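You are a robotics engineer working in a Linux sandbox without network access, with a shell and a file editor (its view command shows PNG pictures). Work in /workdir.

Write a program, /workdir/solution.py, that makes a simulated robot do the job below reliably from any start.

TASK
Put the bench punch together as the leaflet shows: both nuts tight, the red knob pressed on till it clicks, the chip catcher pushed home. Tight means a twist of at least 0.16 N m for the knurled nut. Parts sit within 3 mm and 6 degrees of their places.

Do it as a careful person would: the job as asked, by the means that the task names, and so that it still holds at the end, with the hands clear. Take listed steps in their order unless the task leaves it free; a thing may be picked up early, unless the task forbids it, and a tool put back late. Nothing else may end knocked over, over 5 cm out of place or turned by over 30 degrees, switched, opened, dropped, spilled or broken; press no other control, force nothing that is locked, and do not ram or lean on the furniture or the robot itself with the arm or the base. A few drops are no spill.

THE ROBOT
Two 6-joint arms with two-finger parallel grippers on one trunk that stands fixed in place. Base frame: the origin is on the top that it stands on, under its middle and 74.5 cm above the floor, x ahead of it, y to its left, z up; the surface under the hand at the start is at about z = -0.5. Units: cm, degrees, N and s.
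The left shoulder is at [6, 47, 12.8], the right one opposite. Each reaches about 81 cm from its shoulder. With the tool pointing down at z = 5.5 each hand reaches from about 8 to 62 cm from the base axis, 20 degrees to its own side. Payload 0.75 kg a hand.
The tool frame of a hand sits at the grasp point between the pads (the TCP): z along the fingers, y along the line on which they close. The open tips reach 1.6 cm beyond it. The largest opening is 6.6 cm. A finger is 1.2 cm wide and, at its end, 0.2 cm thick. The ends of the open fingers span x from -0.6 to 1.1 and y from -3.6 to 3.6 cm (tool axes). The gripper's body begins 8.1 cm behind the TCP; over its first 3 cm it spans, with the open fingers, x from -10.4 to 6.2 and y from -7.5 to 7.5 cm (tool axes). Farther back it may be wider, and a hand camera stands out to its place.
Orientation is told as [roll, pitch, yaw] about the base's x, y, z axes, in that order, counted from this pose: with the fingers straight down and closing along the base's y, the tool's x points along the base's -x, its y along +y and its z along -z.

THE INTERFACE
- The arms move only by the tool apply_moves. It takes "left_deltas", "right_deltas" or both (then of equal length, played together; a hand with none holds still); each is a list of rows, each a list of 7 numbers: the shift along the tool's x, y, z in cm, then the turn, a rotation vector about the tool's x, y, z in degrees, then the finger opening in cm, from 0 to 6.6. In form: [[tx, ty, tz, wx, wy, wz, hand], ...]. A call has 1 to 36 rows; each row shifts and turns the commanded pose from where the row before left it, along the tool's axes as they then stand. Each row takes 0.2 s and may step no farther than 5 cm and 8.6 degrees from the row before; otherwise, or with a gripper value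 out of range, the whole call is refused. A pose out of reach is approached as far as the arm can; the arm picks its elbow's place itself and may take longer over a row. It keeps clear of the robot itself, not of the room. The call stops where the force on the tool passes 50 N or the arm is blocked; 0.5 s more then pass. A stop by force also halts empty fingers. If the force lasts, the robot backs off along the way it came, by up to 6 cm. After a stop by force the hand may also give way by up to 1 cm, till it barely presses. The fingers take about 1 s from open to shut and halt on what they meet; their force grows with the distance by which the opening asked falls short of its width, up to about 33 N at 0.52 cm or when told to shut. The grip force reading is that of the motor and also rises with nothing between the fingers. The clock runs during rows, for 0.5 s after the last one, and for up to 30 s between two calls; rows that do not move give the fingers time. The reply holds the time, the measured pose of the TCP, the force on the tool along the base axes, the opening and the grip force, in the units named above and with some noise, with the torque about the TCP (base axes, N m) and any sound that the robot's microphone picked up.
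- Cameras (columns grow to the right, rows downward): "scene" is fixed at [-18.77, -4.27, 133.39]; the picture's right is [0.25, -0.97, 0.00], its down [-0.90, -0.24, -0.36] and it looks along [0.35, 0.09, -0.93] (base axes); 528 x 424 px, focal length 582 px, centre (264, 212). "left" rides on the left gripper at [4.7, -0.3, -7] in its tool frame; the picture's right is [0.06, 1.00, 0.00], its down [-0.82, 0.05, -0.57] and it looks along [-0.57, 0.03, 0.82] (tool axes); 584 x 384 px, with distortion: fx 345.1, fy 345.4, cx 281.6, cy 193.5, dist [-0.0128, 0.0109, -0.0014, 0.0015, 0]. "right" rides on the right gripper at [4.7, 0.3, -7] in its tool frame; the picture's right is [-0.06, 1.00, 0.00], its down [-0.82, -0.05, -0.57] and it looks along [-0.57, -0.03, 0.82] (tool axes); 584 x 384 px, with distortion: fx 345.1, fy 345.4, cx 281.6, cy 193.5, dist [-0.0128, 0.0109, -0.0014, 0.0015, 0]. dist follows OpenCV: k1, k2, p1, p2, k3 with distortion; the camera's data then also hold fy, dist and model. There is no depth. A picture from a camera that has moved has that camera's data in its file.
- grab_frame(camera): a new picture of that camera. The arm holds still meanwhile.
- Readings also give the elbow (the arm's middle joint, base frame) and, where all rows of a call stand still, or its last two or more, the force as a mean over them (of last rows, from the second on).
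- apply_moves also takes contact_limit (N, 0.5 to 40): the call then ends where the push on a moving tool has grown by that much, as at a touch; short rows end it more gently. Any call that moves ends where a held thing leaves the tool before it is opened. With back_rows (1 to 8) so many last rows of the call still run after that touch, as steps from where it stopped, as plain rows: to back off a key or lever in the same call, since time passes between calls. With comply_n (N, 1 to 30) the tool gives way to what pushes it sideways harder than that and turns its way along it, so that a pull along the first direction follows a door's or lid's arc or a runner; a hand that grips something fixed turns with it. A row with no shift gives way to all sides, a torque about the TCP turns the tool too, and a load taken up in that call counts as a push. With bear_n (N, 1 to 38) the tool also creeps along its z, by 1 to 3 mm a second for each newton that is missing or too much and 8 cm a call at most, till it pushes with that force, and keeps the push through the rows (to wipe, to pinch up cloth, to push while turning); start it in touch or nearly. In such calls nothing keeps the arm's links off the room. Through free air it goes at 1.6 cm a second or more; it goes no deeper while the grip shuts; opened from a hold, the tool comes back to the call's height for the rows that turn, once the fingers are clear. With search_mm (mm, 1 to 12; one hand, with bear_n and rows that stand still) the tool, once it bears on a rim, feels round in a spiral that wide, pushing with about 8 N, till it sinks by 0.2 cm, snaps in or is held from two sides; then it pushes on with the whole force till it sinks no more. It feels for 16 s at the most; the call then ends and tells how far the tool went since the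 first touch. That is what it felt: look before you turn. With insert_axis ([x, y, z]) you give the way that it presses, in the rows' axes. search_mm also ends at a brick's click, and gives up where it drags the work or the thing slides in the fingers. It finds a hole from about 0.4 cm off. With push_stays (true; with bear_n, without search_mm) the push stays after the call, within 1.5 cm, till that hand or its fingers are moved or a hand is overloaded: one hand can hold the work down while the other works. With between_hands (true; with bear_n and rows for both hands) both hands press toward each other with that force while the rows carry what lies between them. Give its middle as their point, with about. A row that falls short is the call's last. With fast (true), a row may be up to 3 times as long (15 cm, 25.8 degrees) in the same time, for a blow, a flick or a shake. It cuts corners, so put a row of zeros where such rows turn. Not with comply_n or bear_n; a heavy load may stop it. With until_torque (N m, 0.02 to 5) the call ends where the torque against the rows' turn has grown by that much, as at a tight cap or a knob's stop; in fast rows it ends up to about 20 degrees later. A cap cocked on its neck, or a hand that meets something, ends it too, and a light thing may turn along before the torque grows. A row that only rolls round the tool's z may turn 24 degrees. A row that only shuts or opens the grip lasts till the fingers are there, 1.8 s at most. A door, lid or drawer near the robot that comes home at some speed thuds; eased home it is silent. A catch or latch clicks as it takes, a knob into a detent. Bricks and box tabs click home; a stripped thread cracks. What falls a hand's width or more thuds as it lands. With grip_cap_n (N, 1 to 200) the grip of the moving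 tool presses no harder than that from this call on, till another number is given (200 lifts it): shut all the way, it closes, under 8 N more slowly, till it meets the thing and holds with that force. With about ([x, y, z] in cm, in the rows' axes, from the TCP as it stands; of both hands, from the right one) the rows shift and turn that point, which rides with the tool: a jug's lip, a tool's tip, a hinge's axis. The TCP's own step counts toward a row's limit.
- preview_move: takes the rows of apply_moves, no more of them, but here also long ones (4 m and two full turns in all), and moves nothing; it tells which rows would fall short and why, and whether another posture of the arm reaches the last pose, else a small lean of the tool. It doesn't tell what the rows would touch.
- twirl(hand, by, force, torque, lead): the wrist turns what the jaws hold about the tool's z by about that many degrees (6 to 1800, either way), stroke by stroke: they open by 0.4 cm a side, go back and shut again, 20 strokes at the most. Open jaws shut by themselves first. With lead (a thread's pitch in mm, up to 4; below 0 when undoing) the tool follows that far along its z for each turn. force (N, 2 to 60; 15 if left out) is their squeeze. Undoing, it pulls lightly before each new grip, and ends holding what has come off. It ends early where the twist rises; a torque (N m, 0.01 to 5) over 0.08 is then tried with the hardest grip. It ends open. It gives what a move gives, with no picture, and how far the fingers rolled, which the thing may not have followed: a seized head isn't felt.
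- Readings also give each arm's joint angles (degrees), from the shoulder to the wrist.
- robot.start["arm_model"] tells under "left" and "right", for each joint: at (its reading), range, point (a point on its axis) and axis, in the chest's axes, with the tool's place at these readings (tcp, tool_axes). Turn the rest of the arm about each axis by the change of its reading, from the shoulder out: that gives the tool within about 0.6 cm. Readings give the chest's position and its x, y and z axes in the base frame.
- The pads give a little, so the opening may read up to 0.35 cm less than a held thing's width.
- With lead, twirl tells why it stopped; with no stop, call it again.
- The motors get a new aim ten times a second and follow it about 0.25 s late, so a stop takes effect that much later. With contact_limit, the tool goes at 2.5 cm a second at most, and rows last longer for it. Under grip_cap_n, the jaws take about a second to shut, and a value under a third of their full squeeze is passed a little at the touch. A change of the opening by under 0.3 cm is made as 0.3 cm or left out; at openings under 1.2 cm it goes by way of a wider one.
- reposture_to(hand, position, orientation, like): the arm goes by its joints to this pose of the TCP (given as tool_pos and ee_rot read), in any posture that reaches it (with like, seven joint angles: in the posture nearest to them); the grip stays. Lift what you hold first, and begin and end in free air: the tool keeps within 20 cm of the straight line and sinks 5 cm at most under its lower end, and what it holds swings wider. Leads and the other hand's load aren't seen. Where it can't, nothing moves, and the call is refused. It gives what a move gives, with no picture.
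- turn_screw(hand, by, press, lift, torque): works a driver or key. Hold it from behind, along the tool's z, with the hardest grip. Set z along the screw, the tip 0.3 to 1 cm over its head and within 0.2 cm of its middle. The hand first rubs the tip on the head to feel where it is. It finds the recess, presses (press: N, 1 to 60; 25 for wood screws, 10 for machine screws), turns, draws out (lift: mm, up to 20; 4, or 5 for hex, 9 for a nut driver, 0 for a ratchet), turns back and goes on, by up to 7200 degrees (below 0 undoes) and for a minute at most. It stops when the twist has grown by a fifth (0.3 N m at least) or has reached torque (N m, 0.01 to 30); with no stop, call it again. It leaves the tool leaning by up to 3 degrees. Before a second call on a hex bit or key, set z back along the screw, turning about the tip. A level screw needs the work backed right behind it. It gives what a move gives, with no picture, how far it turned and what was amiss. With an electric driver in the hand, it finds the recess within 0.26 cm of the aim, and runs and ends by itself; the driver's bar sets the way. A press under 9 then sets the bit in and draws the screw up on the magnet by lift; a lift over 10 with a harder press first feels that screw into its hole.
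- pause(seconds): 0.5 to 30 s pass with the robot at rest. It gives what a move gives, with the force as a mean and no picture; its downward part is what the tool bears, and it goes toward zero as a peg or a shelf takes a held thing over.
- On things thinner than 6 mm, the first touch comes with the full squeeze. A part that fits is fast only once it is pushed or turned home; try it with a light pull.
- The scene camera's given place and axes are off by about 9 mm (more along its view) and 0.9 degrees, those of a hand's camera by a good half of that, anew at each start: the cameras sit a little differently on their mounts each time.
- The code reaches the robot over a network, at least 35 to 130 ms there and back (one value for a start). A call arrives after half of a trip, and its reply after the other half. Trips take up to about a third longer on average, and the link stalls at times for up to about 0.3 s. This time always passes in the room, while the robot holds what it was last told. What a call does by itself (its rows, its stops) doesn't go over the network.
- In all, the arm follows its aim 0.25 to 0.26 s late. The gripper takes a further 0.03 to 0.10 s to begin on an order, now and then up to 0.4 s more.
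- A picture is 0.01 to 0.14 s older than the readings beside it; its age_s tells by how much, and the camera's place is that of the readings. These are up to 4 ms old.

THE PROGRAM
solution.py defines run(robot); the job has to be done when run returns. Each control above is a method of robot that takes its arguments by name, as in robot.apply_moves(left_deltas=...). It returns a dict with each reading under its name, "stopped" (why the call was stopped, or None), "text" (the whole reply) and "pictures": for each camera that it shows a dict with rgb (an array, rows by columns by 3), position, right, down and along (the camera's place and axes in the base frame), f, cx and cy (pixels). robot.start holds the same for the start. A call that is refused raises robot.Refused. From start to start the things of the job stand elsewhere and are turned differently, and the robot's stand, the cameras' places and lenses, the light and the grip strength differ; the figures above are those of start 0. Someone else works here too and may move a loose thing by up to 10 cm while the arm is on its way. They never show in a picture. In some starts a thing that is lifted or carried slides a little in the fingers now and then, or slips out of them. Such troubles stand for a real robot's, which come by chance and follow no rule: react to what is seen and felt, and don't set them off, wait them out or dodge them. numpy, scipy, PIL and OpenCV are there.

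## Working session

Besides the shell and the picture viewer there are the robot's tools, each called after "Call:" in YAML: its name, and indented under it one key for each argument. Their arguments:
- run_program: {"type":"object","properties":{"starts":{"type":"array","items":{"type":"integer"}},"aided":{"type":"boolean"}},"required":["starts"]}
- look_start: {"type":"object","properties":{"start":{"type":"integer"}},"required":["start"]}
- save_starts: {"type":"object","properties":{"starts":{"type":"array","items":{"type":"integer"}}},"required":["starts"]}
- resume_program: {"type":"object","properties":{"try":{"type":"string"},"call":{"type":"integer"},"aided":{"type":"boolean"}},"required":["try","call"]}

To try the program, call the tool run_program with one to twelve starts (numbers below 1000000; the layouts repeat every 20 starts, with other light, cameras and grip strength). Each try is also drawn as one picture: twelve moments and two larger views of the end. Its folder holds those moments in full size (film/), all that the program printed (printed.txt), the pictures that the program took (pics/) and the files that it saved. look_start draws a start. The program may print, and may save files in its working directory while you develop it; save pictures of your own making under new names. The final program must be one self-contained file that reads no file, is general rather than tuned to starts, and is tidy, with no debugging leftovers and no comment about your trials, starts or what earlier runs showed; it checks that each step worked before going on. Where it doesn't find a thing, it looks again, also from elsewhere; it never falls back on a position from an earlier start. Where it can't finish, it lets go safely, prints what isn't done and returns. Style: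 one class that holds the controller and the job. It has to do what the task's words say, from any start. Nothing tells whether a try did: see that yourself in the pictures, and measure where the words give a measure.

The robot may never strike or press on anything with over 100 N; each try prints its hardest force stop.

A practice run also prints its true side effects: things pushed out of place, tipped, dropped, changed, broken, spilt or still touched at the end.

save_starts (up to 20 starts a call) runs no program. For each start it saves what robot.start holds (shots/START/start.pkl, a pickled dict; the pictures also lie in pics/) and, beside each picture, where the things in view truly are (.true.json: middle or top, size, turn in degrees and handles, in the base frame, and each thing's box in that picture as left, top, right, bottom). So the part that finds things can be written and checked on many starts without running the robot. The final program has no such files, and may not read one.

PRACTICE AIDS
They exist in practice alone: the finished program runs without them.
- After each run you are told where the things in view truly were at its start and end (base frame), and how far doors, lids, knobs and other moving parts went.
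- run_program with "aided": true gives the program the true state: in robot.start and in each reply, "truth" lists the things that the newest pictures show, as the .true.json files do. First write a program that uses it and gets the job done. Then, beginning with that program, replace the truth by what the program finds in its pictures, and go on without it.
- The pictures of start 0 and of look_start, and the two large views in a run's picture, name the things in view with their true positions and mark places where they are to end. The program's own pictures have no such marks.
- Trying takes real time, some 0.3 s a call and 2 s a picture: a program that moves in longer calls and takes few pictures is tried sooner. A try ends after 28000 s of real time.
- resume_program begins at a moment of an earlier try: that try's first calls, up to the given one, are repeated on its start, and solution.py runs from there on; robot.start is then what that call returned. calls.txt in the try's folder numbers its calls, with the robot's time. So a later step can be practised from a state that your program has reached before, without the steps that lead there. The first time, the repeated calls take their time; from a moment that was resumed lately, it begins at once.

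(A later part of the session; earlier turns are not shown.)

```bash
cd /workdir/dev && cat ../runs/006_start0/solution.py; cat ../runs/006_start0/printed.txt | cut -c1-220 | head -60; sed -n 1,40p ../runs/004_start0/solution.py
```

```text
import sys; sys.path.insert(0,'/workdir/dev')
from v import *
globals().update(src('a','b','c'))
def run(robot):
    d=Dev(robot)
    d.go('left',T(E(0,0,0),[30,35,24]))
    h='right';c=make_chain(robot.start,h)
    d.go(h,T(E(0,0,0),[30,-5,18]))
    def t(name,rows,n):
        o=[]
        for i in range(n):
            r=robot.apply_moves(right_deltas=[list(x)+[6.6] for x in rows]);o.append(np.r_[r['right_tool_pos'],inverse(c,pose(r,h))[[1,2,4]],r['right_wrist_force'][1]])
        o=np.array(o);o[:,:6]-=o[0,:6]
        print(name)
        for k,nm in enumerate('x y z q2 q4 q6 Fy'.split()):
            if k: print('  ',nm,' '.join('%5.2f'%v for v in o[:,k]))
    Z=[0]*6
    t('zero',[Z],8)
    t('tiny rot',[[0,0,0,0,0,.01]],8)
    t('down .1',[[0,0,.1,0,0,0]],22)
    t('down .1 + still',[[0,0,.1,0,0,0],Z,Z],14)
    t('down .5 slow',[[0,0,.05,0,0,0]]*10,10)
    t('y .05',[[0,0.05,0,0,0,0]],26)
    t('roll .15',[[0,0,0,0.15,0,0]],20)
zero
   y  0.00  0.00  0.00  0.00  0.00  0.00  0.00  0.00
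   z  0.00  0.00  0.00  0.00  0.00  0.00  0.00  0.00
   q2  0.00  0.00  0.00  0.00  0.00  0.00  0.00  0.00
   q4  0.00  0.00  0.00  0.00  0.00  0.00  0.00  0.00
   q6  0.00  0.00  0.00  0.00  0.00  0.00  0.00  0.00
   Fy -9.50 -7.80 -8.90 -9.50 -8.70 -9.00 -9.50 -9.20
tiny rot
   y  0.00  0.05  0.05  0.05  0.05  0.07  0.07  0.07
   z  0.00  0.04  0.04  0.02  0.02  0.07  0.07  0.07
   q2  0.00  0.04  0.04  0.04  0.04  0.11  0.11  0.11
   q4  0.00 -0.14 -0.14 -0.10 -0.10 -0.30 -0.30 -0.30
   q6  0.00 -0.04 -0.04 -0.07 -0.07  0.06  0.06  0.06
   Fy -9.30 -10.30 -9.40 -8.00 -8.60 -9.20 -9.90 -9.70
down .1
   y  0.00  0.05  0.10  0.13  0.16  0.16  0.19  0.15  0.12  0.09  0.13  0.13  0.16  0.16  0.19  0.16  0.17  0.13  0.15  0.17  0.20  0.15
   z  0.00  0.00 -0.09 -0.10 -0.10 -0.10 -0.16 -0.40 -0.53 -0.71 -0.82 -0.82 -0.84 -0.92 -0.96 -1.17 -1.22 -1.32 -1.41 -1.45 -1.57 -1.75
   q2  0.00  0.03 -0.01  0.06  0.03  0.03  0.03  0.01  0.01 -0.05 -0.07 -0.07  0.02 -0.04  0.04  0.02 -0.01 -0.04 -0.04  0.01  0.06 -0.05
   q4  0.00 -0.04  0.20  0.10  0.14  0.14  0.26  0.75  0.99  1.44  1.68  1.68  1.58  1.83  1.77  2.20  2.36  2.59  2.77  2.76  2.91  3.42
   q6  0.00 -0.12 -0.54 -0.52 -0.67 -0.67 -0.87 -1.26 -1.37 -1.75 -2.11 -2.11 -2.09 -2.37 -2.39 -2.72 -2.92 -3.05 -3.31 -3.35 -3.60 -3.96
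   Fy -1.90 -1.90  3.20  1.80  1.60  2.30  2.70  2.30  2.50  3.20  2.20  2.70  1.70  1.70  1.00  1.80  1.30  2.60  1.50  2.20  1.20  1.90
down .1 + still
   y  0.00  0.02 -0.01 -0.01 -0.04 -0.06 -0.01 -0.02 -0.02  0.00  0.02  0.03 -0.03 -0.04
   z  0.00 -0.17 -0.37 -0.37 -0.51 -0.67 -0.67 -0.91 -0.97 -1.00 -1.04 -1.08 -1.27 -1.37
   q2  0.00  0.14  0.15  0.15  0.17  0.16  0.18  0.29  0.19  0.18  0.22  0.26  0.22  0.17
   q4  0.00  0.10  0.47  0.47  0.71  1.03  0.99  1.27  1.55  1.62  1.63  1.65  2.07  2.34
   q6  0.00 -0.19 -0.48 -0.48 -0.60 -0.91 -1.03 -1.29 -1.60 -1.75 -1.80 -1.86 -2.16 -2.46
   Fy  0.80 -0.80  2.50  2.10 -1.40  2.60  1.30  2.90  2.40  1.90  1.60  1.30  1.50  1.80
down .5 slow
   y  0.00 -0.01  0.01 -0.01  0.01  0.07  0.04  0.02 -0.01  0.04
   z  0.00 -0.56 -1.01 -1.53 -2.07 -2.54 -3.07 -3.54 -4.12 -4.51
   q2  0.00  0.22  0.35  0.47  0.71  0.98  1.12  1.25  1.45  1.66
   q4  0.00  0.72  1.38  2.19  2.83  3.30  4.09  4.79  5.61  6.02
   q6  0.00 -0.80 -1.59 -2.52 -3.32 -4.14 -5.08 -5.91 -6.92 -7.68
   Fy  1.00  0.20  1.40  0.50 -1.40  1.30  0.10  1.80  0.00  1.10
y .05
   y  0.00 -0.01 -0.01 -0.01 -0.05 -0.05 -0.07 -0.02  0.04  0.04  0.11  0.18  0.18  0.28  0.34  0.39  0.44  0.48  0.49  0.53  0.56  0.57  0.73  0.73  0.81  0.88
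   z  0.00 -0.12 -0.12 -0.12 -0.36 -0.36 -0.50 -0.47 -0.51 -0.51 -0.46 -0.52 -0.52 -0.52 -0.48 -0.44 -0.42 -0.45 -0.44 -0.40 -0.46 -0.51 -0.45 -0.45 -0.48 -0.43
   q2  0.00  0.13  0.13  0.13  0.45  0.45  0.56  0.64  0.80  0.80  0.83  1.04  1.04  1.24  1.30  1.40  1.48  1.54  1.56  1.60  1.68  1.76  1.98  1.98  2.14  2.21
   q4  0.00  0.02  0.02  0.02 -0.04 -0.04  0.05 -0.14 -0.32 -0.32 -0.48 -0.71 -0.71 -1.04 -1.23 -1.47 -1.64 -1.69 -1.73 -1.88 -1.90 -1.94 -2.42 -2.42 -2.63 -2.85
   q6  0.00 -0.06 -0.06 -0.06  0.12  0.12  0.06  0.17  0.28  0.28  0.32  0.43  0.43  0.56  0.68  0.87  0.97  0.95  0.98  1.09  1.03  1.07  1.20  1.20  1.25  1.40
   Fy  0.10 -2.50 -1.30 -2.40 -6.90 -6.80 -8.60 -8.20 -8.60 -8.90 -10.00 -9.10 -9.10 -9.30 -9.00 -8.70 -8.40 -9.40 -10.90 -9.40 -9.60 -9.80 -9.90 -6.90 -9.50 -9.00
roll .15
   y  0.00  0.09  0.09  0.11  0.11  0.02  0.02  0.02  0.01  0.01  0.01 -0.01  0.04  0.04  0.04  0.03  0.03  0.03  0.04  0.04
   z  0.00  0.02  0.02  0.02  0.02 -0.06 -0.06 -0.06 -0.05 -0.05 -0.05  0.00 -0.04 -0.04 -0.08 -0.06 -0.06 -0.10 -0.10 -0.10
   q2  0.00  0.44  0.50  0.48  0.48  0.68  0.69  0.69  1.01  1.01  1.01  1.19  1.20  1.20  1.56  1.53  1.53  1.91  1.89  1.89
   q4  0.00 -0.78 -0.87 -0.84 -0.84 -1.03 -1.04 -1.04 -1.60 -1.60 -1.60 -2.00 -1.93 -1.93 -2.45 -2.44 -2.44 -2.99 -2.96 -2.96
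   q6  0.00  0.69  0.82  0.72  0.72  1.14  1.14  1.14  1.82  1.82  1.82  2.34  2.27  2.27  2.87  2.89  2.89  3.50  3.44  3.44
   Fy -9.00 -9.30 -9.10 -4.10 -4.00 -8.60 -8.60 -9.70 -8.10 -9.90 -10.00 -10.10 -9.40 -9.40 -9.10 -7.80 -7.20 -9.90 -9.10 -10.20
import sys; sys.path.insert(0,'/workdir/dev')
from v import *
globals().update(src('a','b','c'))
def run(robot):
    d=Dev(robot)
    d.go('left',T(E(0,0,0),[30,35,24]))
    h='right';c=make_chain(robot.start,h)
    d.go(h,T(E(0,0,0),[30,-5,18]))
    q0=inverse(c,d.cmd[h]);q=q0.copy()
    def path(qs,tag):
        rows=[]
        for q in qs:
            P=forward(c,q); rows.append([float(x) for x in to_twist(inv(d.cmd[h])@P)]+[6.6]); d.cmd[h]=P
        r=robot.apply_moves(right_deltas=rows); d.log.append(dict(h=h,cmd=d.cmd[h].copy(),r=r,tag=tag))
    for j in range(6):
        for s in [1]*8+[-1]*14+[1]*6:
            q[j]+=s*0.3; path([q],f'j{j}')
    rng=np.random.default_rng(0)
    for name,amps in (('none',[]),('d1',[1.2,-1,.8,-.65,.5,-.4,.3,-.2,.1]),('d2',[1.2,1.2,-1,-1,.8,.8,-.65,-.65,.5,.5,-.4,-.4,.3,.3,-.2,-.2,.1,.1])):
        for k in range(10):
            q=q0+rng.normal(size=6)*.8
            path([q]+[q+a for a in amps]+[q],name)
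    d.save()
```

```bash
cd /workdir && wc -l src/*.py dev/*.py && cat build.py
```

```text
   75 src/a_math.py
  243 src/b_edges.py
   96 src/c_arm.py
   72 src/d_parts.py
  192 src/f_move.py
  144 src/g_see.py
   67 src/h_hand.py
   41 dev/ba.py
   20 dev/ba0.py
   28 dev/ba1.py
   14 dev/ba2.py
   18 dev/cal0.py
   45 dev/dbg.py
   26 dev/err.py
   15 dev/err2.py
   19 dev/fake.py
   36 dev/fing.py
    8 dev/fr.py
   24 dev/fr2.py
   46 dev/lib0.py
   34 dev/meas.py
   18 dev/t_cal.py
   21 dev/t_cal2.py
   10 dev/t_fake.py
   32 dev/v.py
   76 dev/x_aid.py
 1420 total
"""build.py            -> final solution.py (no debug lines)
   build.py dev [exp]  -> solution.py with logging, run() taken from dev/<exp>.py"""
import sys,glob
def text(dev):
    s=''.join(open(f).read() for f in sorted(glob.glob('/workdir/src/*.py')))
    if dev: return "import os,sys;os.environ['OPENBLAS_NUM_THREADS']='1';sys.path.insert(0,'/workdir/dev');import dbg;from dbg import log;"+s
    return ''.join(l for l in s.splitlines(True) if not l.rstrip().endswith('#dbg'))
if __name__=='__main__':
    dev=len(sys.argv)>1
    s=text(dev)
    if dev: s+='\n\n'+open('/workdir/dev/%s.py'%(sys.argv[2] if len(sys.argv)>2 else 'x_full')).read()
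    compile(s,'solution.py','exec');open('/workdir/solution.py','w').write(s);print(len(s.splitlines()),'lines')
```

```bash
cd /workdir && cat src/a_math.py src/b_edges.py
```

```text
import itertools
from types import SimpleNamespace as Record

import cv2
import numpy as np
from numpy.linalg import inv, norm
from scipy.spatial.distance import cdist
from scipy.spatial.transform import Rotation

EX, EY, EZ = np.eye(3)
DEG = np.pi / 180


# ---------------------------------------------------------------------------- poses (4 x 4, cm)

def frame(rotation=np.eye(3), position=(0, 0, 0)):
    pose = np.eye(4)
    pose[:3, :3], pose[:3, 3] = rotation, position
    return pose


def shift(*offset):
    return frame(position=np.hstack(offset))


def turn(axis, degrees):
    return frame(cv2.Rodrigues(np.asarray(axis, float) * degrees * DEG)[0])


def from_twist(twist):
    """Pose from a shift (cm) and a rotation vector (degrees)."""
    return frame(cv2.Rodrigues(np.asarray(twist[3:], float) * DEG)[0], twist[:3])


def to_twist(pose):
    return np.r_[pose[:3, 3], Rotation.from_matrix(pose[:3, :3]).as_rotvec(degrees=True)]


def adjoint(pose):
    """The matrix that takes a twist along a pose's own axes to the frame in which the pose is given."""
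    rotation = pose[:3, :3]
    return np.block([[rotation, np.cross(pose[:3, 3], rotation.T).T * DEG], [np.zeros((3, 3)), rotation]])


def apply(pose, points):
    return np.asarray(points, float) @ pose[:3, :3].T + pose[:3, 3]


def unit(vectors):
    return vectors / np.maximum(norm(vectors, axis=-1, keepdims=True), 1e-9)


def angle_between(a, b):
    return np.arccos(np.clip(unit(a) @ unit(b), -1, 1)) / DEG


def swing(a, b):
    """The smallest rotation that takes direction a to direction b."""
    axis = np.cross(unit(a), unit(b))
    if norm(axis) < 1e-9:
        axis = np.cross(a, [0.6, 0.8, 0.1])
    return turn(unit(axis), angle_between(a, b))


def about(point, motion):
    return shift(point) @ motion @ shift(-np.asarray(point, float))


def heading(vector):
    return np.arctan2(vector[1], vector[0]) / DEG


def blend(a, b, share):
    rotation = to_twist(inv(a) @ b)[3:] * share
    return frame(a[:3, :3] @ turn(rotation, 1)[:3, :3], a[:3, 3] + share * (b[:3, 3] - a[:3, 3]))


# ---------------------------------------------------------------------------- shapes and their edges

def make_shape(boxes=(), rods=(), rings=(), lines=(), spacing=0.3):
    """A rigid thing made of boxes (x0, x1, y0, y1, z0, z1) and upright rods (x, y, r, z0, z1).

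    rings (x, y, r, z) and lines (from, to) are further edges, such as the mouths of holes.
    """
    boxes, rods = np.reshape(boxes, (-1, 3, 2)).astype(float), np.reshape(rods, (-1, 5)).astype(float)
    shape = Record(boxes=boxes, rods=rods, spacing=spacing)
    points, tangents = [], []

    def along(a, b):
        count = max(2, int(norm(b - a) / spacing))
        return a + np.outer((np.arange(count) + 0.5) / count, b - a)

    for box, axis, i, j in itertools.product(boxes, range(3), (0, 1), (0, 1)):
        u, v = (axis + 1) % 3, (axis + 2) % 3
        ends = np.zeros((2, 3))
        ends[:, axis], ends[:, u], ends[:, v] = box[axis], box[u, i], box[v, j]
        edge = along(*ends)
        filled = sum(distance_to(shape, edge + a * np.eye(3)[u] + b * np.eye(3)[v]) < 0
                     for a in (-0.02, 0.02) for b in (-0.02, 0.02))
        points.append(edge[filled % 2 == 1])
        tangents.append(np.tile(np.eye(3)[axis], (len(points[-1]), 1)))
    for a, b in np.reshape(lines, (-1, 2, 3)).astype(float):
        points.append(along(a, b))
        tangents.append(np.tile(unit(b - a), (len(points[-1]), 1)))
    for x, y, radius, z in [*rings, *((*rod[:3], z) for rod in rods for z in rod[3:])]:
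        angles = np.linspace(0, 2 * np.pi, max(20, int(2 * np.pi * radius / spacing)), endpoint=False)
        outward = np.c_[np.cos(angles), np.sin(angles), 0 * angles]
        points.append([x, y, z] + radius * outward)
        tangents.append(np.cross(EZ, outward))
    shape.points, shape.tangents = np.vstack(points), np.vstack(tangents)
    return shape


def distance_to(shape, points):
    """Signed distance from points in the shape's own frame to its surface."""
    nearest = np.full(len(points), np.inf)
    excesses = [np.maximum(box[:, 0] - points, points - box[:, 1]) for box in shape.boxes]
    excesses += [np.c_[np.hypot(points[:, 0] - x, points[:, 1] - y) - radius,
                       np.maximum(z0 - points[:, 2], points[:, 2] - z1)] for x, y, radius, z0, z1 in shape.rods]
    for excess in excesses:
        nearest = np.minimum(nearest, norm(np.maximum(excess, 0), axis=1) + np.minimum(excess.max(1), 0))
    return nearest


def hidden_by(shape, points, eye, margin):
    """Which of the points the shape, grown by margin, hides from the eye (all in the shape's frame)."""
    rays = eye - points
    rays[np.abs(rays) < 1e-9] = 1e-9
    hidden = np.zeros(len(points), bool)
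    for box in shape.boxes:
        a, b = (box[:, 0] - margin - points) / rays, (box[:, 1] + margin - points) / rays
        hidden |= np.maximum(np.minimum(a, b).max(1), 0) < np.minimum(np.maximum(a, b).min(1), 1)
    for x, y, radius, z0, z1 in shape.rods:
        offset, square = points[:, :2] - [x, y], (rays[:, :2] ** 2).sum(1)
        middle = -(offset * rays[:, :2]).sum(1) / square
        half = np.sqrt(np.maximum(middle ** 2 - ((offset ** 2).sum(1) - (radius + margin) ** 2) / square, 0))
        a, b = (z0 - margin - points[:, 2]) / rays[:, 2], (z1 + margin - points[:, 2]) / rays[:, 2]
        hidden |= (np.maximum(np.maximum(np.minimum(a, b), middle - half), 0)
                   < np.minimum(np.minimum(np.maximum(a, b), middle + half), 1))
    return hidden


def outline(shape, eye):
    """Points and tangents of the edges that a shape shows to an eye given in its own frame."""
    points, tangents = [shape.points], [shape.tangents]
    for x, y, radius, z0, z1 in shape.rods:
        offset = eye[:2] - [x, y]
        if norm(offset) > 1.5 * radius:
            count = max(2, int((z1 - z0) / shape.spacing))
            heights = z0 + (np.arange(count) + 0.5) / count * (z1 - z0)
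            for side in (-1, 1):
                angle = np.arctan2(offset[1], offset[0]) + side * np.arccos(radius / norm(offset))
                points.append([x + radius * np.cos(angle), y + radius * np.sin(angle), 0] + np.outer(heights, EZ))
                tangents.append(np.tile(EZ, (count, 1)))
    points, tangents = np.vstack(points), np.vstack(tangents)
    seen = ~hidden_by(shape, points, eye, -0.015)
    return points[seen], tangents[seen]


# ---------------------------------------------------------------------------- fitting shapes to pictures

def make_view(picture):
    """An undistorted picture, with its tones in linear light: brightness and two colour differences."""
    lens = np.array([[picture["f"], 0, picture["cx"] - 0.5],
                     [0, picture.get("fy", picture["f"]), picture["cy"] - 0.5], [0, 0, 1]])
    rgb = np.asarray(picture["rgb"], np.float32)
    if "dist" in picture:
        maps = cv2.initUndistortRectifyMap(lens, np.asarray(picture["dist"], float), None, lens,
                                           rgb.shape[1::-1], cv2.CV_32FC1)
        rgb = np.clip(cv2.remap(rgb, *maps, cv2.INTER_CUBIC, borderMode=cv2.BORDER_REPLICATE), 0, 255)
    red, green, blue = cv2.split(cv2.GaussianBlur(rgb ** 2, (0, 0), 0.7))
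    tones = cv2.merge([(red + 2 * green + blue) / 4, 1.2 * (red - blue), 1.2 * (green - (red + blue) / 2)])
    return Record(rgb=np.uint8(rgb), tones=tones, lens=lens, free=np.ones(rgb.shape[:2], np.uint8),
                  blockers=[], fields={})


def as_contrast(change, brightness):
    """A change of tone scaled so that edges in the shade count as much as those in the light."""
    level = np.sqrt(brightness + 25)
    return change / (2 * level * (level + 60))


def camera_pose(picture):
    axes = np.c_[picture["right"], picture["down"], picture["along"]]
    return frame(Rotation.from_matrix(axes).as_matrix(), picture["position"])


def project(view, points):
    return points[..., :2] / np.maximum(points[..., 2:], 0.1) * view.lens.diagonal()[:2] + view.lens[:2, 2]


def sample(image, pixels, border=cv2.BORDER_REPLICATE):
    pixels = np.asarray(pixels, np.float32)
    values = cv2.remap(image, pixels.reshape(len(pixels), -1, 2), None, cv2.INTER_LINEAR, borderMode=border)
    return values.reshape(pixels.shape[:-1] + image.shape[2:])


def in_sight(view, points, own=None):
    """Which points (camera frame) lie in the picture, hidden neither by the fingers nor by a known thing."""
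    seen = points[:, 2] > 2
    if seen.any():
        seen &= sample(view.free, project(view, points), cv2.BORDER_CONSTANT) > 0
    for thing, thing_from_camera in view.blockers:
        if thing is not own and seen.any():
            seen[seen] = ~hidden_by(thing.shape, apply(thing_from_camera, points[seen]), thing_from_camera[:3, 3], 0.03)
    return seen


def visible_edges(view, thing, camera_from_thing):
    """Edge points of a thing that a view should show: (own frame, pixels, normals in the picture)."""
    points, tangents = outline(thing.shape, inv(camera_from_thing)[:3, 3])
    local = apply(camera_from_thing, points)
    seen = in_sight(view, local, thing)
    points, local = points[seen], local[seen]
    pixels = project(view, local)
    run = unit(project(view, local + 0.01 * tangents[seen] @ camera_from_thing[:3, :3].T) - pixels)
    return points, pixels, run[:, ::-1] * [-1, 1]


def edge_strength(view, pixels, normals, reach):
    """Change of tone and brightness at each edge point, every half pixel from -reach to reach along its normal."""
    offsets = np.arange(-reach - 0.5, reach + 0.75, 0.5)
    spots = pixels[:, None] + offsets[:, None] * normals[:, None]
    run = (normals[:, ::-1] * [1, -1])[:, None]
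    profile = sum(sample(view.tones, spots + side * run) for side in (-1.2, 0, 1.2)) / 3
    return offsets[1:-1], norm(profile[:, 2:] - profile[:, :-2], axis=2), profile[:, 2:-2, 0]


def nearest_edges(view, pixels, normals, reach):
    """For each edge point, how far along its normal the likeliest real edge lies, and a weight for it."""
    offsets, strength, brightness = edge_strength(view, pixels, normals, reach)
    left, middle, right = strength[:, :-2], strength[:, 1:-1], strength[:, 2:]
    contrast = np.minimum(as_contrast(middle, brightness), 0.15)
    merit = np.where((middle >= left) & (middle > right) & (contrast > 0.012), np.sqrt(contrast), 0)
    best = np.arange(len(pixels)), np.argmax(merit * np.exp(-(offsets[1:-1] / reach) ** 2), axis=1)
    bend = np.minimum(left[best] - 2 * middle[best] + right[best], -1e-6)
    found = offsets[1:-1][best[1]] + np.clip(0.25 * (left[best] - right[best]) / bend, -0.25, 0.25)
    return found, np.minimum(merit[best] ** 2 / 0.05, 1)


def fit_pose(pose, sightings, spread, reaches=(8, 5, 3, 2, 2), prior=None):
    """Adjust a pose until model edges lie on the edges in the pictures.

    A sighting (view, thing, before, after) has the thing at before @ pose @ after in the view's camera frame.
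    spread is how far (cm, degrees, along the pose's own axes) the result may plausibly lie from prior.
    Returns the pose, the share of edge points that met an edge, their number, and the covariance.
    """
    prior = pose if prior is None else prior
    stiffness = np.diag(1 / np.asarray(spread, float) ** 2)
    result = Record(pose=pose, share=0.0, count=0, covariance=inv(stiffness))
    for reach in reaches:
        slopes, gaps, weights = [], [], []
        for view, thing, before, after in sightings:
            mount = before @ pose
            points, pixels, normals = visible_edges(view, thing, mount @ after)
            if len(points):
                points = apply(after, points)
                local = apply(mount, points)
                pull = normals * view.lens.diagonal()[:2] / local[:, 2:]
                pull = np.c_[pull, -(pull * local[:, :2]).sum(1) / local[:, 2]] @ mount[:3, :3]
                gap, weight = nearest_edges(view, pixels, normals, reach)
                slopes.append(np.c_[pull, np.cross(points, pull) * DEG])
                gaps.append(gap)
                weights.append(weight)
        if not gaps:
            break
        slopes, gaps, weights = np.vstack(slopes), np.hstack(gaps), np.hstack(weights)
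        strayed, step, noise = to_twist(inv(prior) @ pose), np.zeros(6), max(1.0, reach / 3)
        for scale in np.maximum(np.array([1, 0.5, 0.3, 0.2, 0.2]) * reach, 0.5):
            trust = weights / (1 + ((gaps - slopes @ step) / scale) ** 2) ** 2 / noise ** 2
            normal = slopes.T @ (slopes * trust[:, None]) + stiffness
            step = np.linalg.solve(normal, slopes.T @ (trust * gaps) - stiffness @ strayed)
        pose = pose @ from_twist(step)
        met = np.sqrt(weights) * (np.abs(gaps - slopes @ step) < 1.0)
        result = Record(pose=pose, share=met.mean(), count=met.sum(), covariance=inv(normal))
    return result


def edge_field(view, blur):
    """Thin edges as vectors at twice their angle, smeared out by blur pixels, for coarse matching."""
    if not view.fields:
        gx, gy = (cv2.Scharr(view.tones, -1, i, 1 - i, scale=1 / 32) for i in (1, 0))
        doubled = np.dstack([(gx * gx - gy * gy).sum(2), 2 * (gx * gy).sum(2)])
        strength = as_contrast(np.sqrt(norm(doubled, axis=2)), view.tones[..., 0])
        angle = np.arctan2(doubled[..., 1], doubled[..., 0]) / 2
        grid, across = np.dstack(np.indices(angle.shape)[::-1]), np.dstack([np.cos(angle), np.sin(angle)])
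        near = np.maximum(*(sample(strength, grid + side * across) for side in (-1, 1)))
        far = np.minimum(*(sample(strength, grid + side * across) for side in (-3, 3)))
        crest = (strength >= near) * np.sqrt(np.clip((strength - far - 0.008) / 0.04, 0, 1))
        view.fields[0] = np.int8(100 * unit(doubled) * (crest * view.free)[..., None])
    if blur not in view.fields:
        smeared = cv2.GaussianBlur(np.float32(view.fields[0]), (0, 0), blur) * blur * 2.5
        view.fields[blur] = np.int16(np.dstack([smeared * view.free[..., None], view.free]))
    return view.fields[blur]


def match_shifts(view, points, tangents, offsets, blur):
    """How well edge points (camera frame) meet the picture's edges at each offset: (sum of fits, points in sight)."""
    field, sums, counts = edge_field(view, blur), [], []
    (fx, _, cx), (_, fy, cy), _ = view.lens.tolist()
    points, (tx, ty, tz) = np.float32(points), np.float32(tangents).T
    for batch in np.array_split(np.float32(offsets), 1 + len(offsets) // 500):
        x, y, z = (batch[:, i, None] + points[:, i] for i in range(3))
        x, y = x / np.maximum(z, 0.01), y / np.maximum(z, 0.01)
        columns, rows, du, dv = x * fx + cx, y * fy + cy, tx - tz * x, ty - tz * y
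        found = cv2.remap(field, columns, rows, cv2.INTER_NEAREST)
        fits = (found[..., 0] * (dv * dv - du * du) - found[..., 1] * 2 * du * dv) / (du * du + dv * dv + 1e-9)
        sums.append(np.minimum(fits / 100, 1).sum(1))
        counts.append(found[..., 2].sum(1))
    return np.hstack(sums), np.hstack(counts)


def lattice(xs, ys, zs=(0,)):
    return np.stack(np.meshgrid(xs, ys, zs, indexing="ij"), -1).reshape(-1, 3).astype(float)


def span(limit, step):
    return np.arange(-round(limit / step), round(limit / step) + 1) * step
```

```bash
cd /workdir && cat src/c_arm.py src/d_parts.py
```

```text
# ---------------------------------------------------------------------------- the arms

SIDES = {"left": 1, "right": -1}
FINGERS_DOWN = turn(EY, 180)
JOINT_AXES = (2, 1, 1, 2, 1, 2)
STIFFNESS = np.array([0.75, 4.6, 4.0, 0.18, 0.65, 0.18])      # N m for each degree that a joint lags its aim
FRICTION_LAG = np.array([0.3, 0.8, 0.42, 0.26, 0.15, 0.42])   # degrees of lag that friction alone holds
OPEN = 6.6
PADS = np.array([0.33, 0, 1.15])                              # where the fingertips hold a part, in the tool frame
LEEWAY = 1.1                                                  # how much wider than a part the fingers open
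TRAVEL_GAP, ARM_GAP = 1.8, 3.0
STAND = make_shape(rods=[(0, 0, 5.5, -2, 9), (-1, 0, 4, 0, 90), (6, 47, 7.5, -2, 9), (6, -47, 7.5, -2, 9),
                         (6, 47, 6, 0, 16), (6, -47, 6, 0, 16)])


def make_chain(start, hand):
    """Link lengths and joint ranges of one arm; the left arm's angles are counted like the right one's."""
    model = start["arm_model"][hand]
    points, used = np.array(model["point"]), [0, 1, 3, 4, 5, 6]
    upper = points[3] - points[1]
    return Record(shoulder=points[1] + start["chest position"], upper=norm(upper), fore=norm(points[5] - points[3]),
                  hand=norm(model["tcp"] - points[5]), crook=angle_between(upper, EZ) * np.sign(
                      upper[:2] @ (points[5] - points[1])[:2]) - model["at"][1],
                  limits=np.array(model["range"])[used], used=used,
                  signs=np.where(np.array(JOINT_AXES) == 2, -SIDES[hand], 1))


def link_frames(chain, joints):
    """The frames of the six joints and, last, of the tool."""
    links = (chain.shoulder, (0, 0, 0), turn(EY, chain.crook)[:3, 2] * chain.upper, EZ * chain.fore, (0, 0, 0), (0, 0, 0))
    pose, frames = np.eye(4), []
    for link, axis, angle in zip(links, JOINT_AXES, joints):
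        pose = pose @ frame(cv2.Rodrigues(np.eye(3)[axis] * angle * DEG)[0], link)
        frames.append(pose)
    return frames + [pose @ shift(0, 0, chain.hand)]


def forward(chain, joints):
    return link_frames(chain, joints)[-1]


def jacobian(chain, joints):
    """Shift (cm) and turn (rad) of the tool along the base axes for one radian of each joint."""
    *frames, tool = link_frames(chain, joints)
    axes = np.array([pose[:3, axis] for pose, axis in zip(frames, JOINT_AXES)])
    return np.c_[np.cross(axes, tool[:3, 3] - np.array(frames)[:, :3, 3]), axes].T


def inverse(chain, pose):
    """Joint angles, elbow up and wrist bent forward, for a pose of the tool; None beyond the arm's length."""
    wrist = pose[:3, 3] - chain.hand * pose[:3, 2] - chain.shoulder
    span = norm(wrist)
    if not 3 < span < chain.upper + chain.fore - 0.05:
        return None
    raised = np.arccos((chain.upper ** 2 + span ** 2 - chain.fore ** 2) / (2 * chain.upper * span)) / DEG
    lowered = np.arccos((chain.fore ** 2 + span ** 2 - chain.upper ** 2) / (2 * chain.fore * span)) / DEG
    slope, waist = angle_between(wrist, EZ), heading(wrist)
    shoulder = slope - raised - chain.crook
    rest = (turn(EZ, waist) @ turn(EY, slope + lowered))[:3, :3].T @ pose[:3, :3]
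    return np.array([waist, shoulder, slope + lowered - shoulder, heading(rest[:, 2]),
                     np.arccos(np.clip(rest[2, 2], -1, 1)) / DEG, heading([-rest[2, 0], rest[2, 1]])])


def finger_edges(width):
    """The edges of both fingers that the hand's own camera sees, in the tool frame."""
    lines = np.array([[(0.87, -0.01, 1.56), (-0.118, -0.01, 1.56)], [(-0.118, -0.015, 1.56), (-1.768, 0.446, -3)],
                      [(0.87, 0.2, 1.56), (1.466, 1.49, -1.4)]]) + EY * width / 2
    return Record(shape=make_shape(lines=np.vstack([lines, lines * [1, -1, 1]]), spacing=0.12))


def mask_fingers(view, camera_from_tool, width):
    blade = [(0.87, 0, 1.54), (-0.11, 0, 1.54), (0.87, 0.19, 1.54), (-2.3, 0.6, -4.5), (1.95, 2.56, -3.85),
             (1.95, 0.55, -3.85), (-2.3, 3, -4.5)]
    knuckle = list(itertools.product((1.0, 2.85), (0.5, 3.2), (-3.85, -5.2)))
    for corners, side in ((blade, 1), (blade, -1), (knuckle, -1)):
        pixels = project(view, apply(camera_from_tool, (corners + EY * width / 2) * [1, side, 1]))
        hull = cv2.convexHull(np.round(pixels).astype(np.int32))
        cv2.fillConvexPoly(view.free, hull, 0)
        cv2.polylines(view.free, [hull], True, 0, 7)


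def gripper_spheres(width, lens):
    """Spheres (x, y, z, radius) in the tool frame that cover the gripper; the finger ends come first."""
    spheres = []
    for z in (1.42, 1.05, 0.55, -0.1, -0.95, -2.0, -3.2, -4.6, -6.5):
        rise = 1.54 - max(z, -4.6)
        radius = min(0.1 + 0.17 * rise, 1.1)
        for x in np.linspace(radius - 0.11 - 0.363 * rise, 0.87 + 0.2 * rise + 0.8 * (z < -4) - radius, 3):
            spheres += [(x, side * (width / 2 + 0.1 * rise + radius), z, radius) for side in (-1, 1)]
    spheres += [(x, y, -9.3, 1.35) for x in (-1, 1) for y in np.linspace(-6.4, 6.4, 9)]
    spheres += [(*(lens + [0.5, 0, -0.7]), 1.3), (3.3, 0, -8.7, 1.0), (5.2, 0, -8.0, 1.1)]
    spheres += [(x, y, z, 2.2) for x, z in ((-9.7, -12.6), (-7.3, -13.6)) for y in (-1.5, 1.5)]
    spheres += [(-0.7, 0, z, 3.6) for z in (-12.5, -16)] + [(0, 0, -20, 4.5)]
    return np.array(spheres)


# ---------------------------------------------------------------------------- the things on the bench
# Each thing's frame is in the middle of its underside, z up as the leaflet shows it. The base's slot faces -y.

POST_X, DIE_X = 10.2, 4.0
FLOOR_Z, ROOF_Z, DECK_Z, PEDESTAL_Z, POST_Z = 0.52, 2.52, 3.4, 4.49, 11.92
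PAIR = (-1, 1)
SMALL = ("bush", "spring", "pin", "nut")
FIXTURES = ("base", "parts board", "bar board")


def mirrored(x0, x1, *rest):
    return [(-x1, -x0, *rest), (x0, x1, *rest)]


SHAPES = {
    "base": make_shape(
        boxes=[(-11.8, 11.8, -5, 5, 0.22, FLOOR_Z), *mirrored(6.04, 11.8, -5, 5, 0.4, ROOF_Z),
               *mirrored(5.65, 7, -3.95, 4.9, 0.4, ROOF_Z), (-7, 7, 3.5, 5, 0.4, ROOF_Z),
               (-11.8, 11.8, -2.98, 5, ROOF_Z, DECK_Z), (-10, 10, 1.36, 2.97, DECK_Z, PEDESTAL_Z),
               *mirrored(9.14, 11.54, -1.98, 2.97, DECK_Z, PEDESTAL_Z)],
        rods=[(s * POST_X, 0, 0.395, PEDESTAL_Z, POST_Z - 0.05) for s in PAIR],
        rings=[(s * DIE_X, 0, 0.76, DECK_Z) for s in PAIR]),
    "bush": make_shape(rods=[(0, 0, 0.68, 0, 0.8), (0, 0, 1.09, 0.79, 1.7)],
                       rings=[(0, 0, 0.31, 0), (0, 0, 0.31, 1.7)], spacing=0.13),
    "guide": make_shape(boxes=[(-11.39, 11.39, -1.79, 1.79, 0, 1.36)],
                        rods=[(s * DIE_X, 0, 0.45, 1.36, 1.8) for s in PAIR],
                        rings=[(s * x, 0, r, z) for s in PAIR for x, r, z in (
                            (POST_X, 0.42, 0), (POST_X, 0.42, 1.36), (DIE_X, 0.31, 0), (DIE_X, 0.31, 1.8))]),
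    "spring": make_shape(rods=[(0, 0, 0.82, 0.08, 2.32)], rings=[(0, 0, 0.64, 0.08), (0, 0, 0.64, 2.32)], spacing=0.13),
    "pin": make_shape(rods=[(0, 0, 0.297, 0, 3.6), (0, 0, 0.845, 3.59, 4.6)], rings=[(0, 0, 0.74, 4.7)], spacing=0.13),
    "bar": make_shape(boxes=[(-11.38, 11.38, -1.99, 1.99, 0, 1.09)], rods=[(0, 0, 0.4, 1.09, 2.05)],
                      rings=[(s * POST_X, 0, 0.44, z) for s in PAIR for z in (0, 1.09)]),
    "nut": make_shape(rods=[(0, 0, 0.8, 0, 0.4), (0, 0, 1.32, 0.39, 1.4)],
                      rings=[(0, 0, 0.41, 0), (0, 0, 0.41, 1.4)], spacing=0.13),
    "knob": make_shape(rods=[(0, 0, 1.15, 0, 1.41), (0, 0, 2.18, 1.4, 2.2)], spacing=0.2),
    "catcher": make_shape(boxes=[(-5.4, 5.4, -2.15, 4.42, 0, 0.2), *mirrored(5.22, 5.4, -2.15, 4.42, 0, 1.8),
                                 (-5.4, 5.4, -2.15, -1.97, 0, 1.8), (-5.4, 5.4, 4.24, 4.42, 0, 1.8),
                                 (-1.18, 1.18, -4.45, -2.15, 0.25, 1.5)]),
    "parts board": make_shape(
        boxes=[(-8.48, 8.48, -13.48, 13.48, 0, 0.8), *mirrored(1.91, 5.09, -4.09, -0.91, 0.8, 1.68),
               *mirrored(2.11, 4.89, 8.11, 10.89, 0.8, 3.58)],
        rods=[(s * 3.5, 3.5, 0.4, 0.8, 1.9) for s in PAIR],
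        rings=[(s * 3.5, y, r, z) for s in PAIR for y, r, z in ((-2.5, 0.76, 1.68), (9.5, 0.345, 3.58))], spacing=0.4),
    "bar board": make_shape(boxes=[(-12.48, 12.48, -13.48, 13.48, 0, 0.8), *mirrored(6.1, 6.9, 0.05, 4.65, 0.8, 1.78),
                                   *mirrored(6.1, 6.9, 7.65, 12.2, 0.8, 1.78)], spacing=0.4),
    "leaflet": make_shape(boxes=[(-21, 21, 0, 29.7, -0.3, 0)], spacing=0.7),
}

# Where the pads hold each part, how wide it is there, and the turns about its own z at which they can.
ANY_TURN = range(0, 360, 15)
HOLDS = {
    "bush": ((0, 0, 1.32), 2.18, ANY_TURN),
    "guide": ((0, 0, 0.55), 3.58, (0, 180)),
    "spring": ((0, 0, 1.3), 1.64, ANY_TURN),
    "pin": ((0, 0, 4.1), 1.69, ANY_TURN),
    "bar": ((0, 0, 0.45), 3.98, (0, 180)),
    "nut": ((0, 0, 0.85), 2.64, ANY_TURN),
    "knob": ((0, 0, 1.6), 4.36, ANY_TURN),
    "catcher": ((0, -3.5, 0.85), 2.36, (90, 270)),
}

# The leaflet's steps: part, its place on the base, and how far short of that place it starts to fit.
STEPS = [*(("bush", (s * DIE_X, 0, 2.6), 0.8) for s in PAIR),
         ("guide", (0, 0, PEDESTAL_Z), POST_Z - PEDESTAL_Z),
         *(("spring", (s * DIE_X, 0, 5.9), 0.45) for s in PAIR),
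         *(("pin", (s * DIE_X, 0, 4.7), 1.6) for s in PAIR),
         ("bar", (0, 0, 9.4), POST_Z - 9.4),
         *(("nut", (s * POST_X, 0, 10.5), POST_Z - 10.5) for s in PAIR),
         ("knob", (0, 0, 10.5), 0.96),
         ("catcher", (0, -1.4, FLOOR_Z), 8.0)]
```

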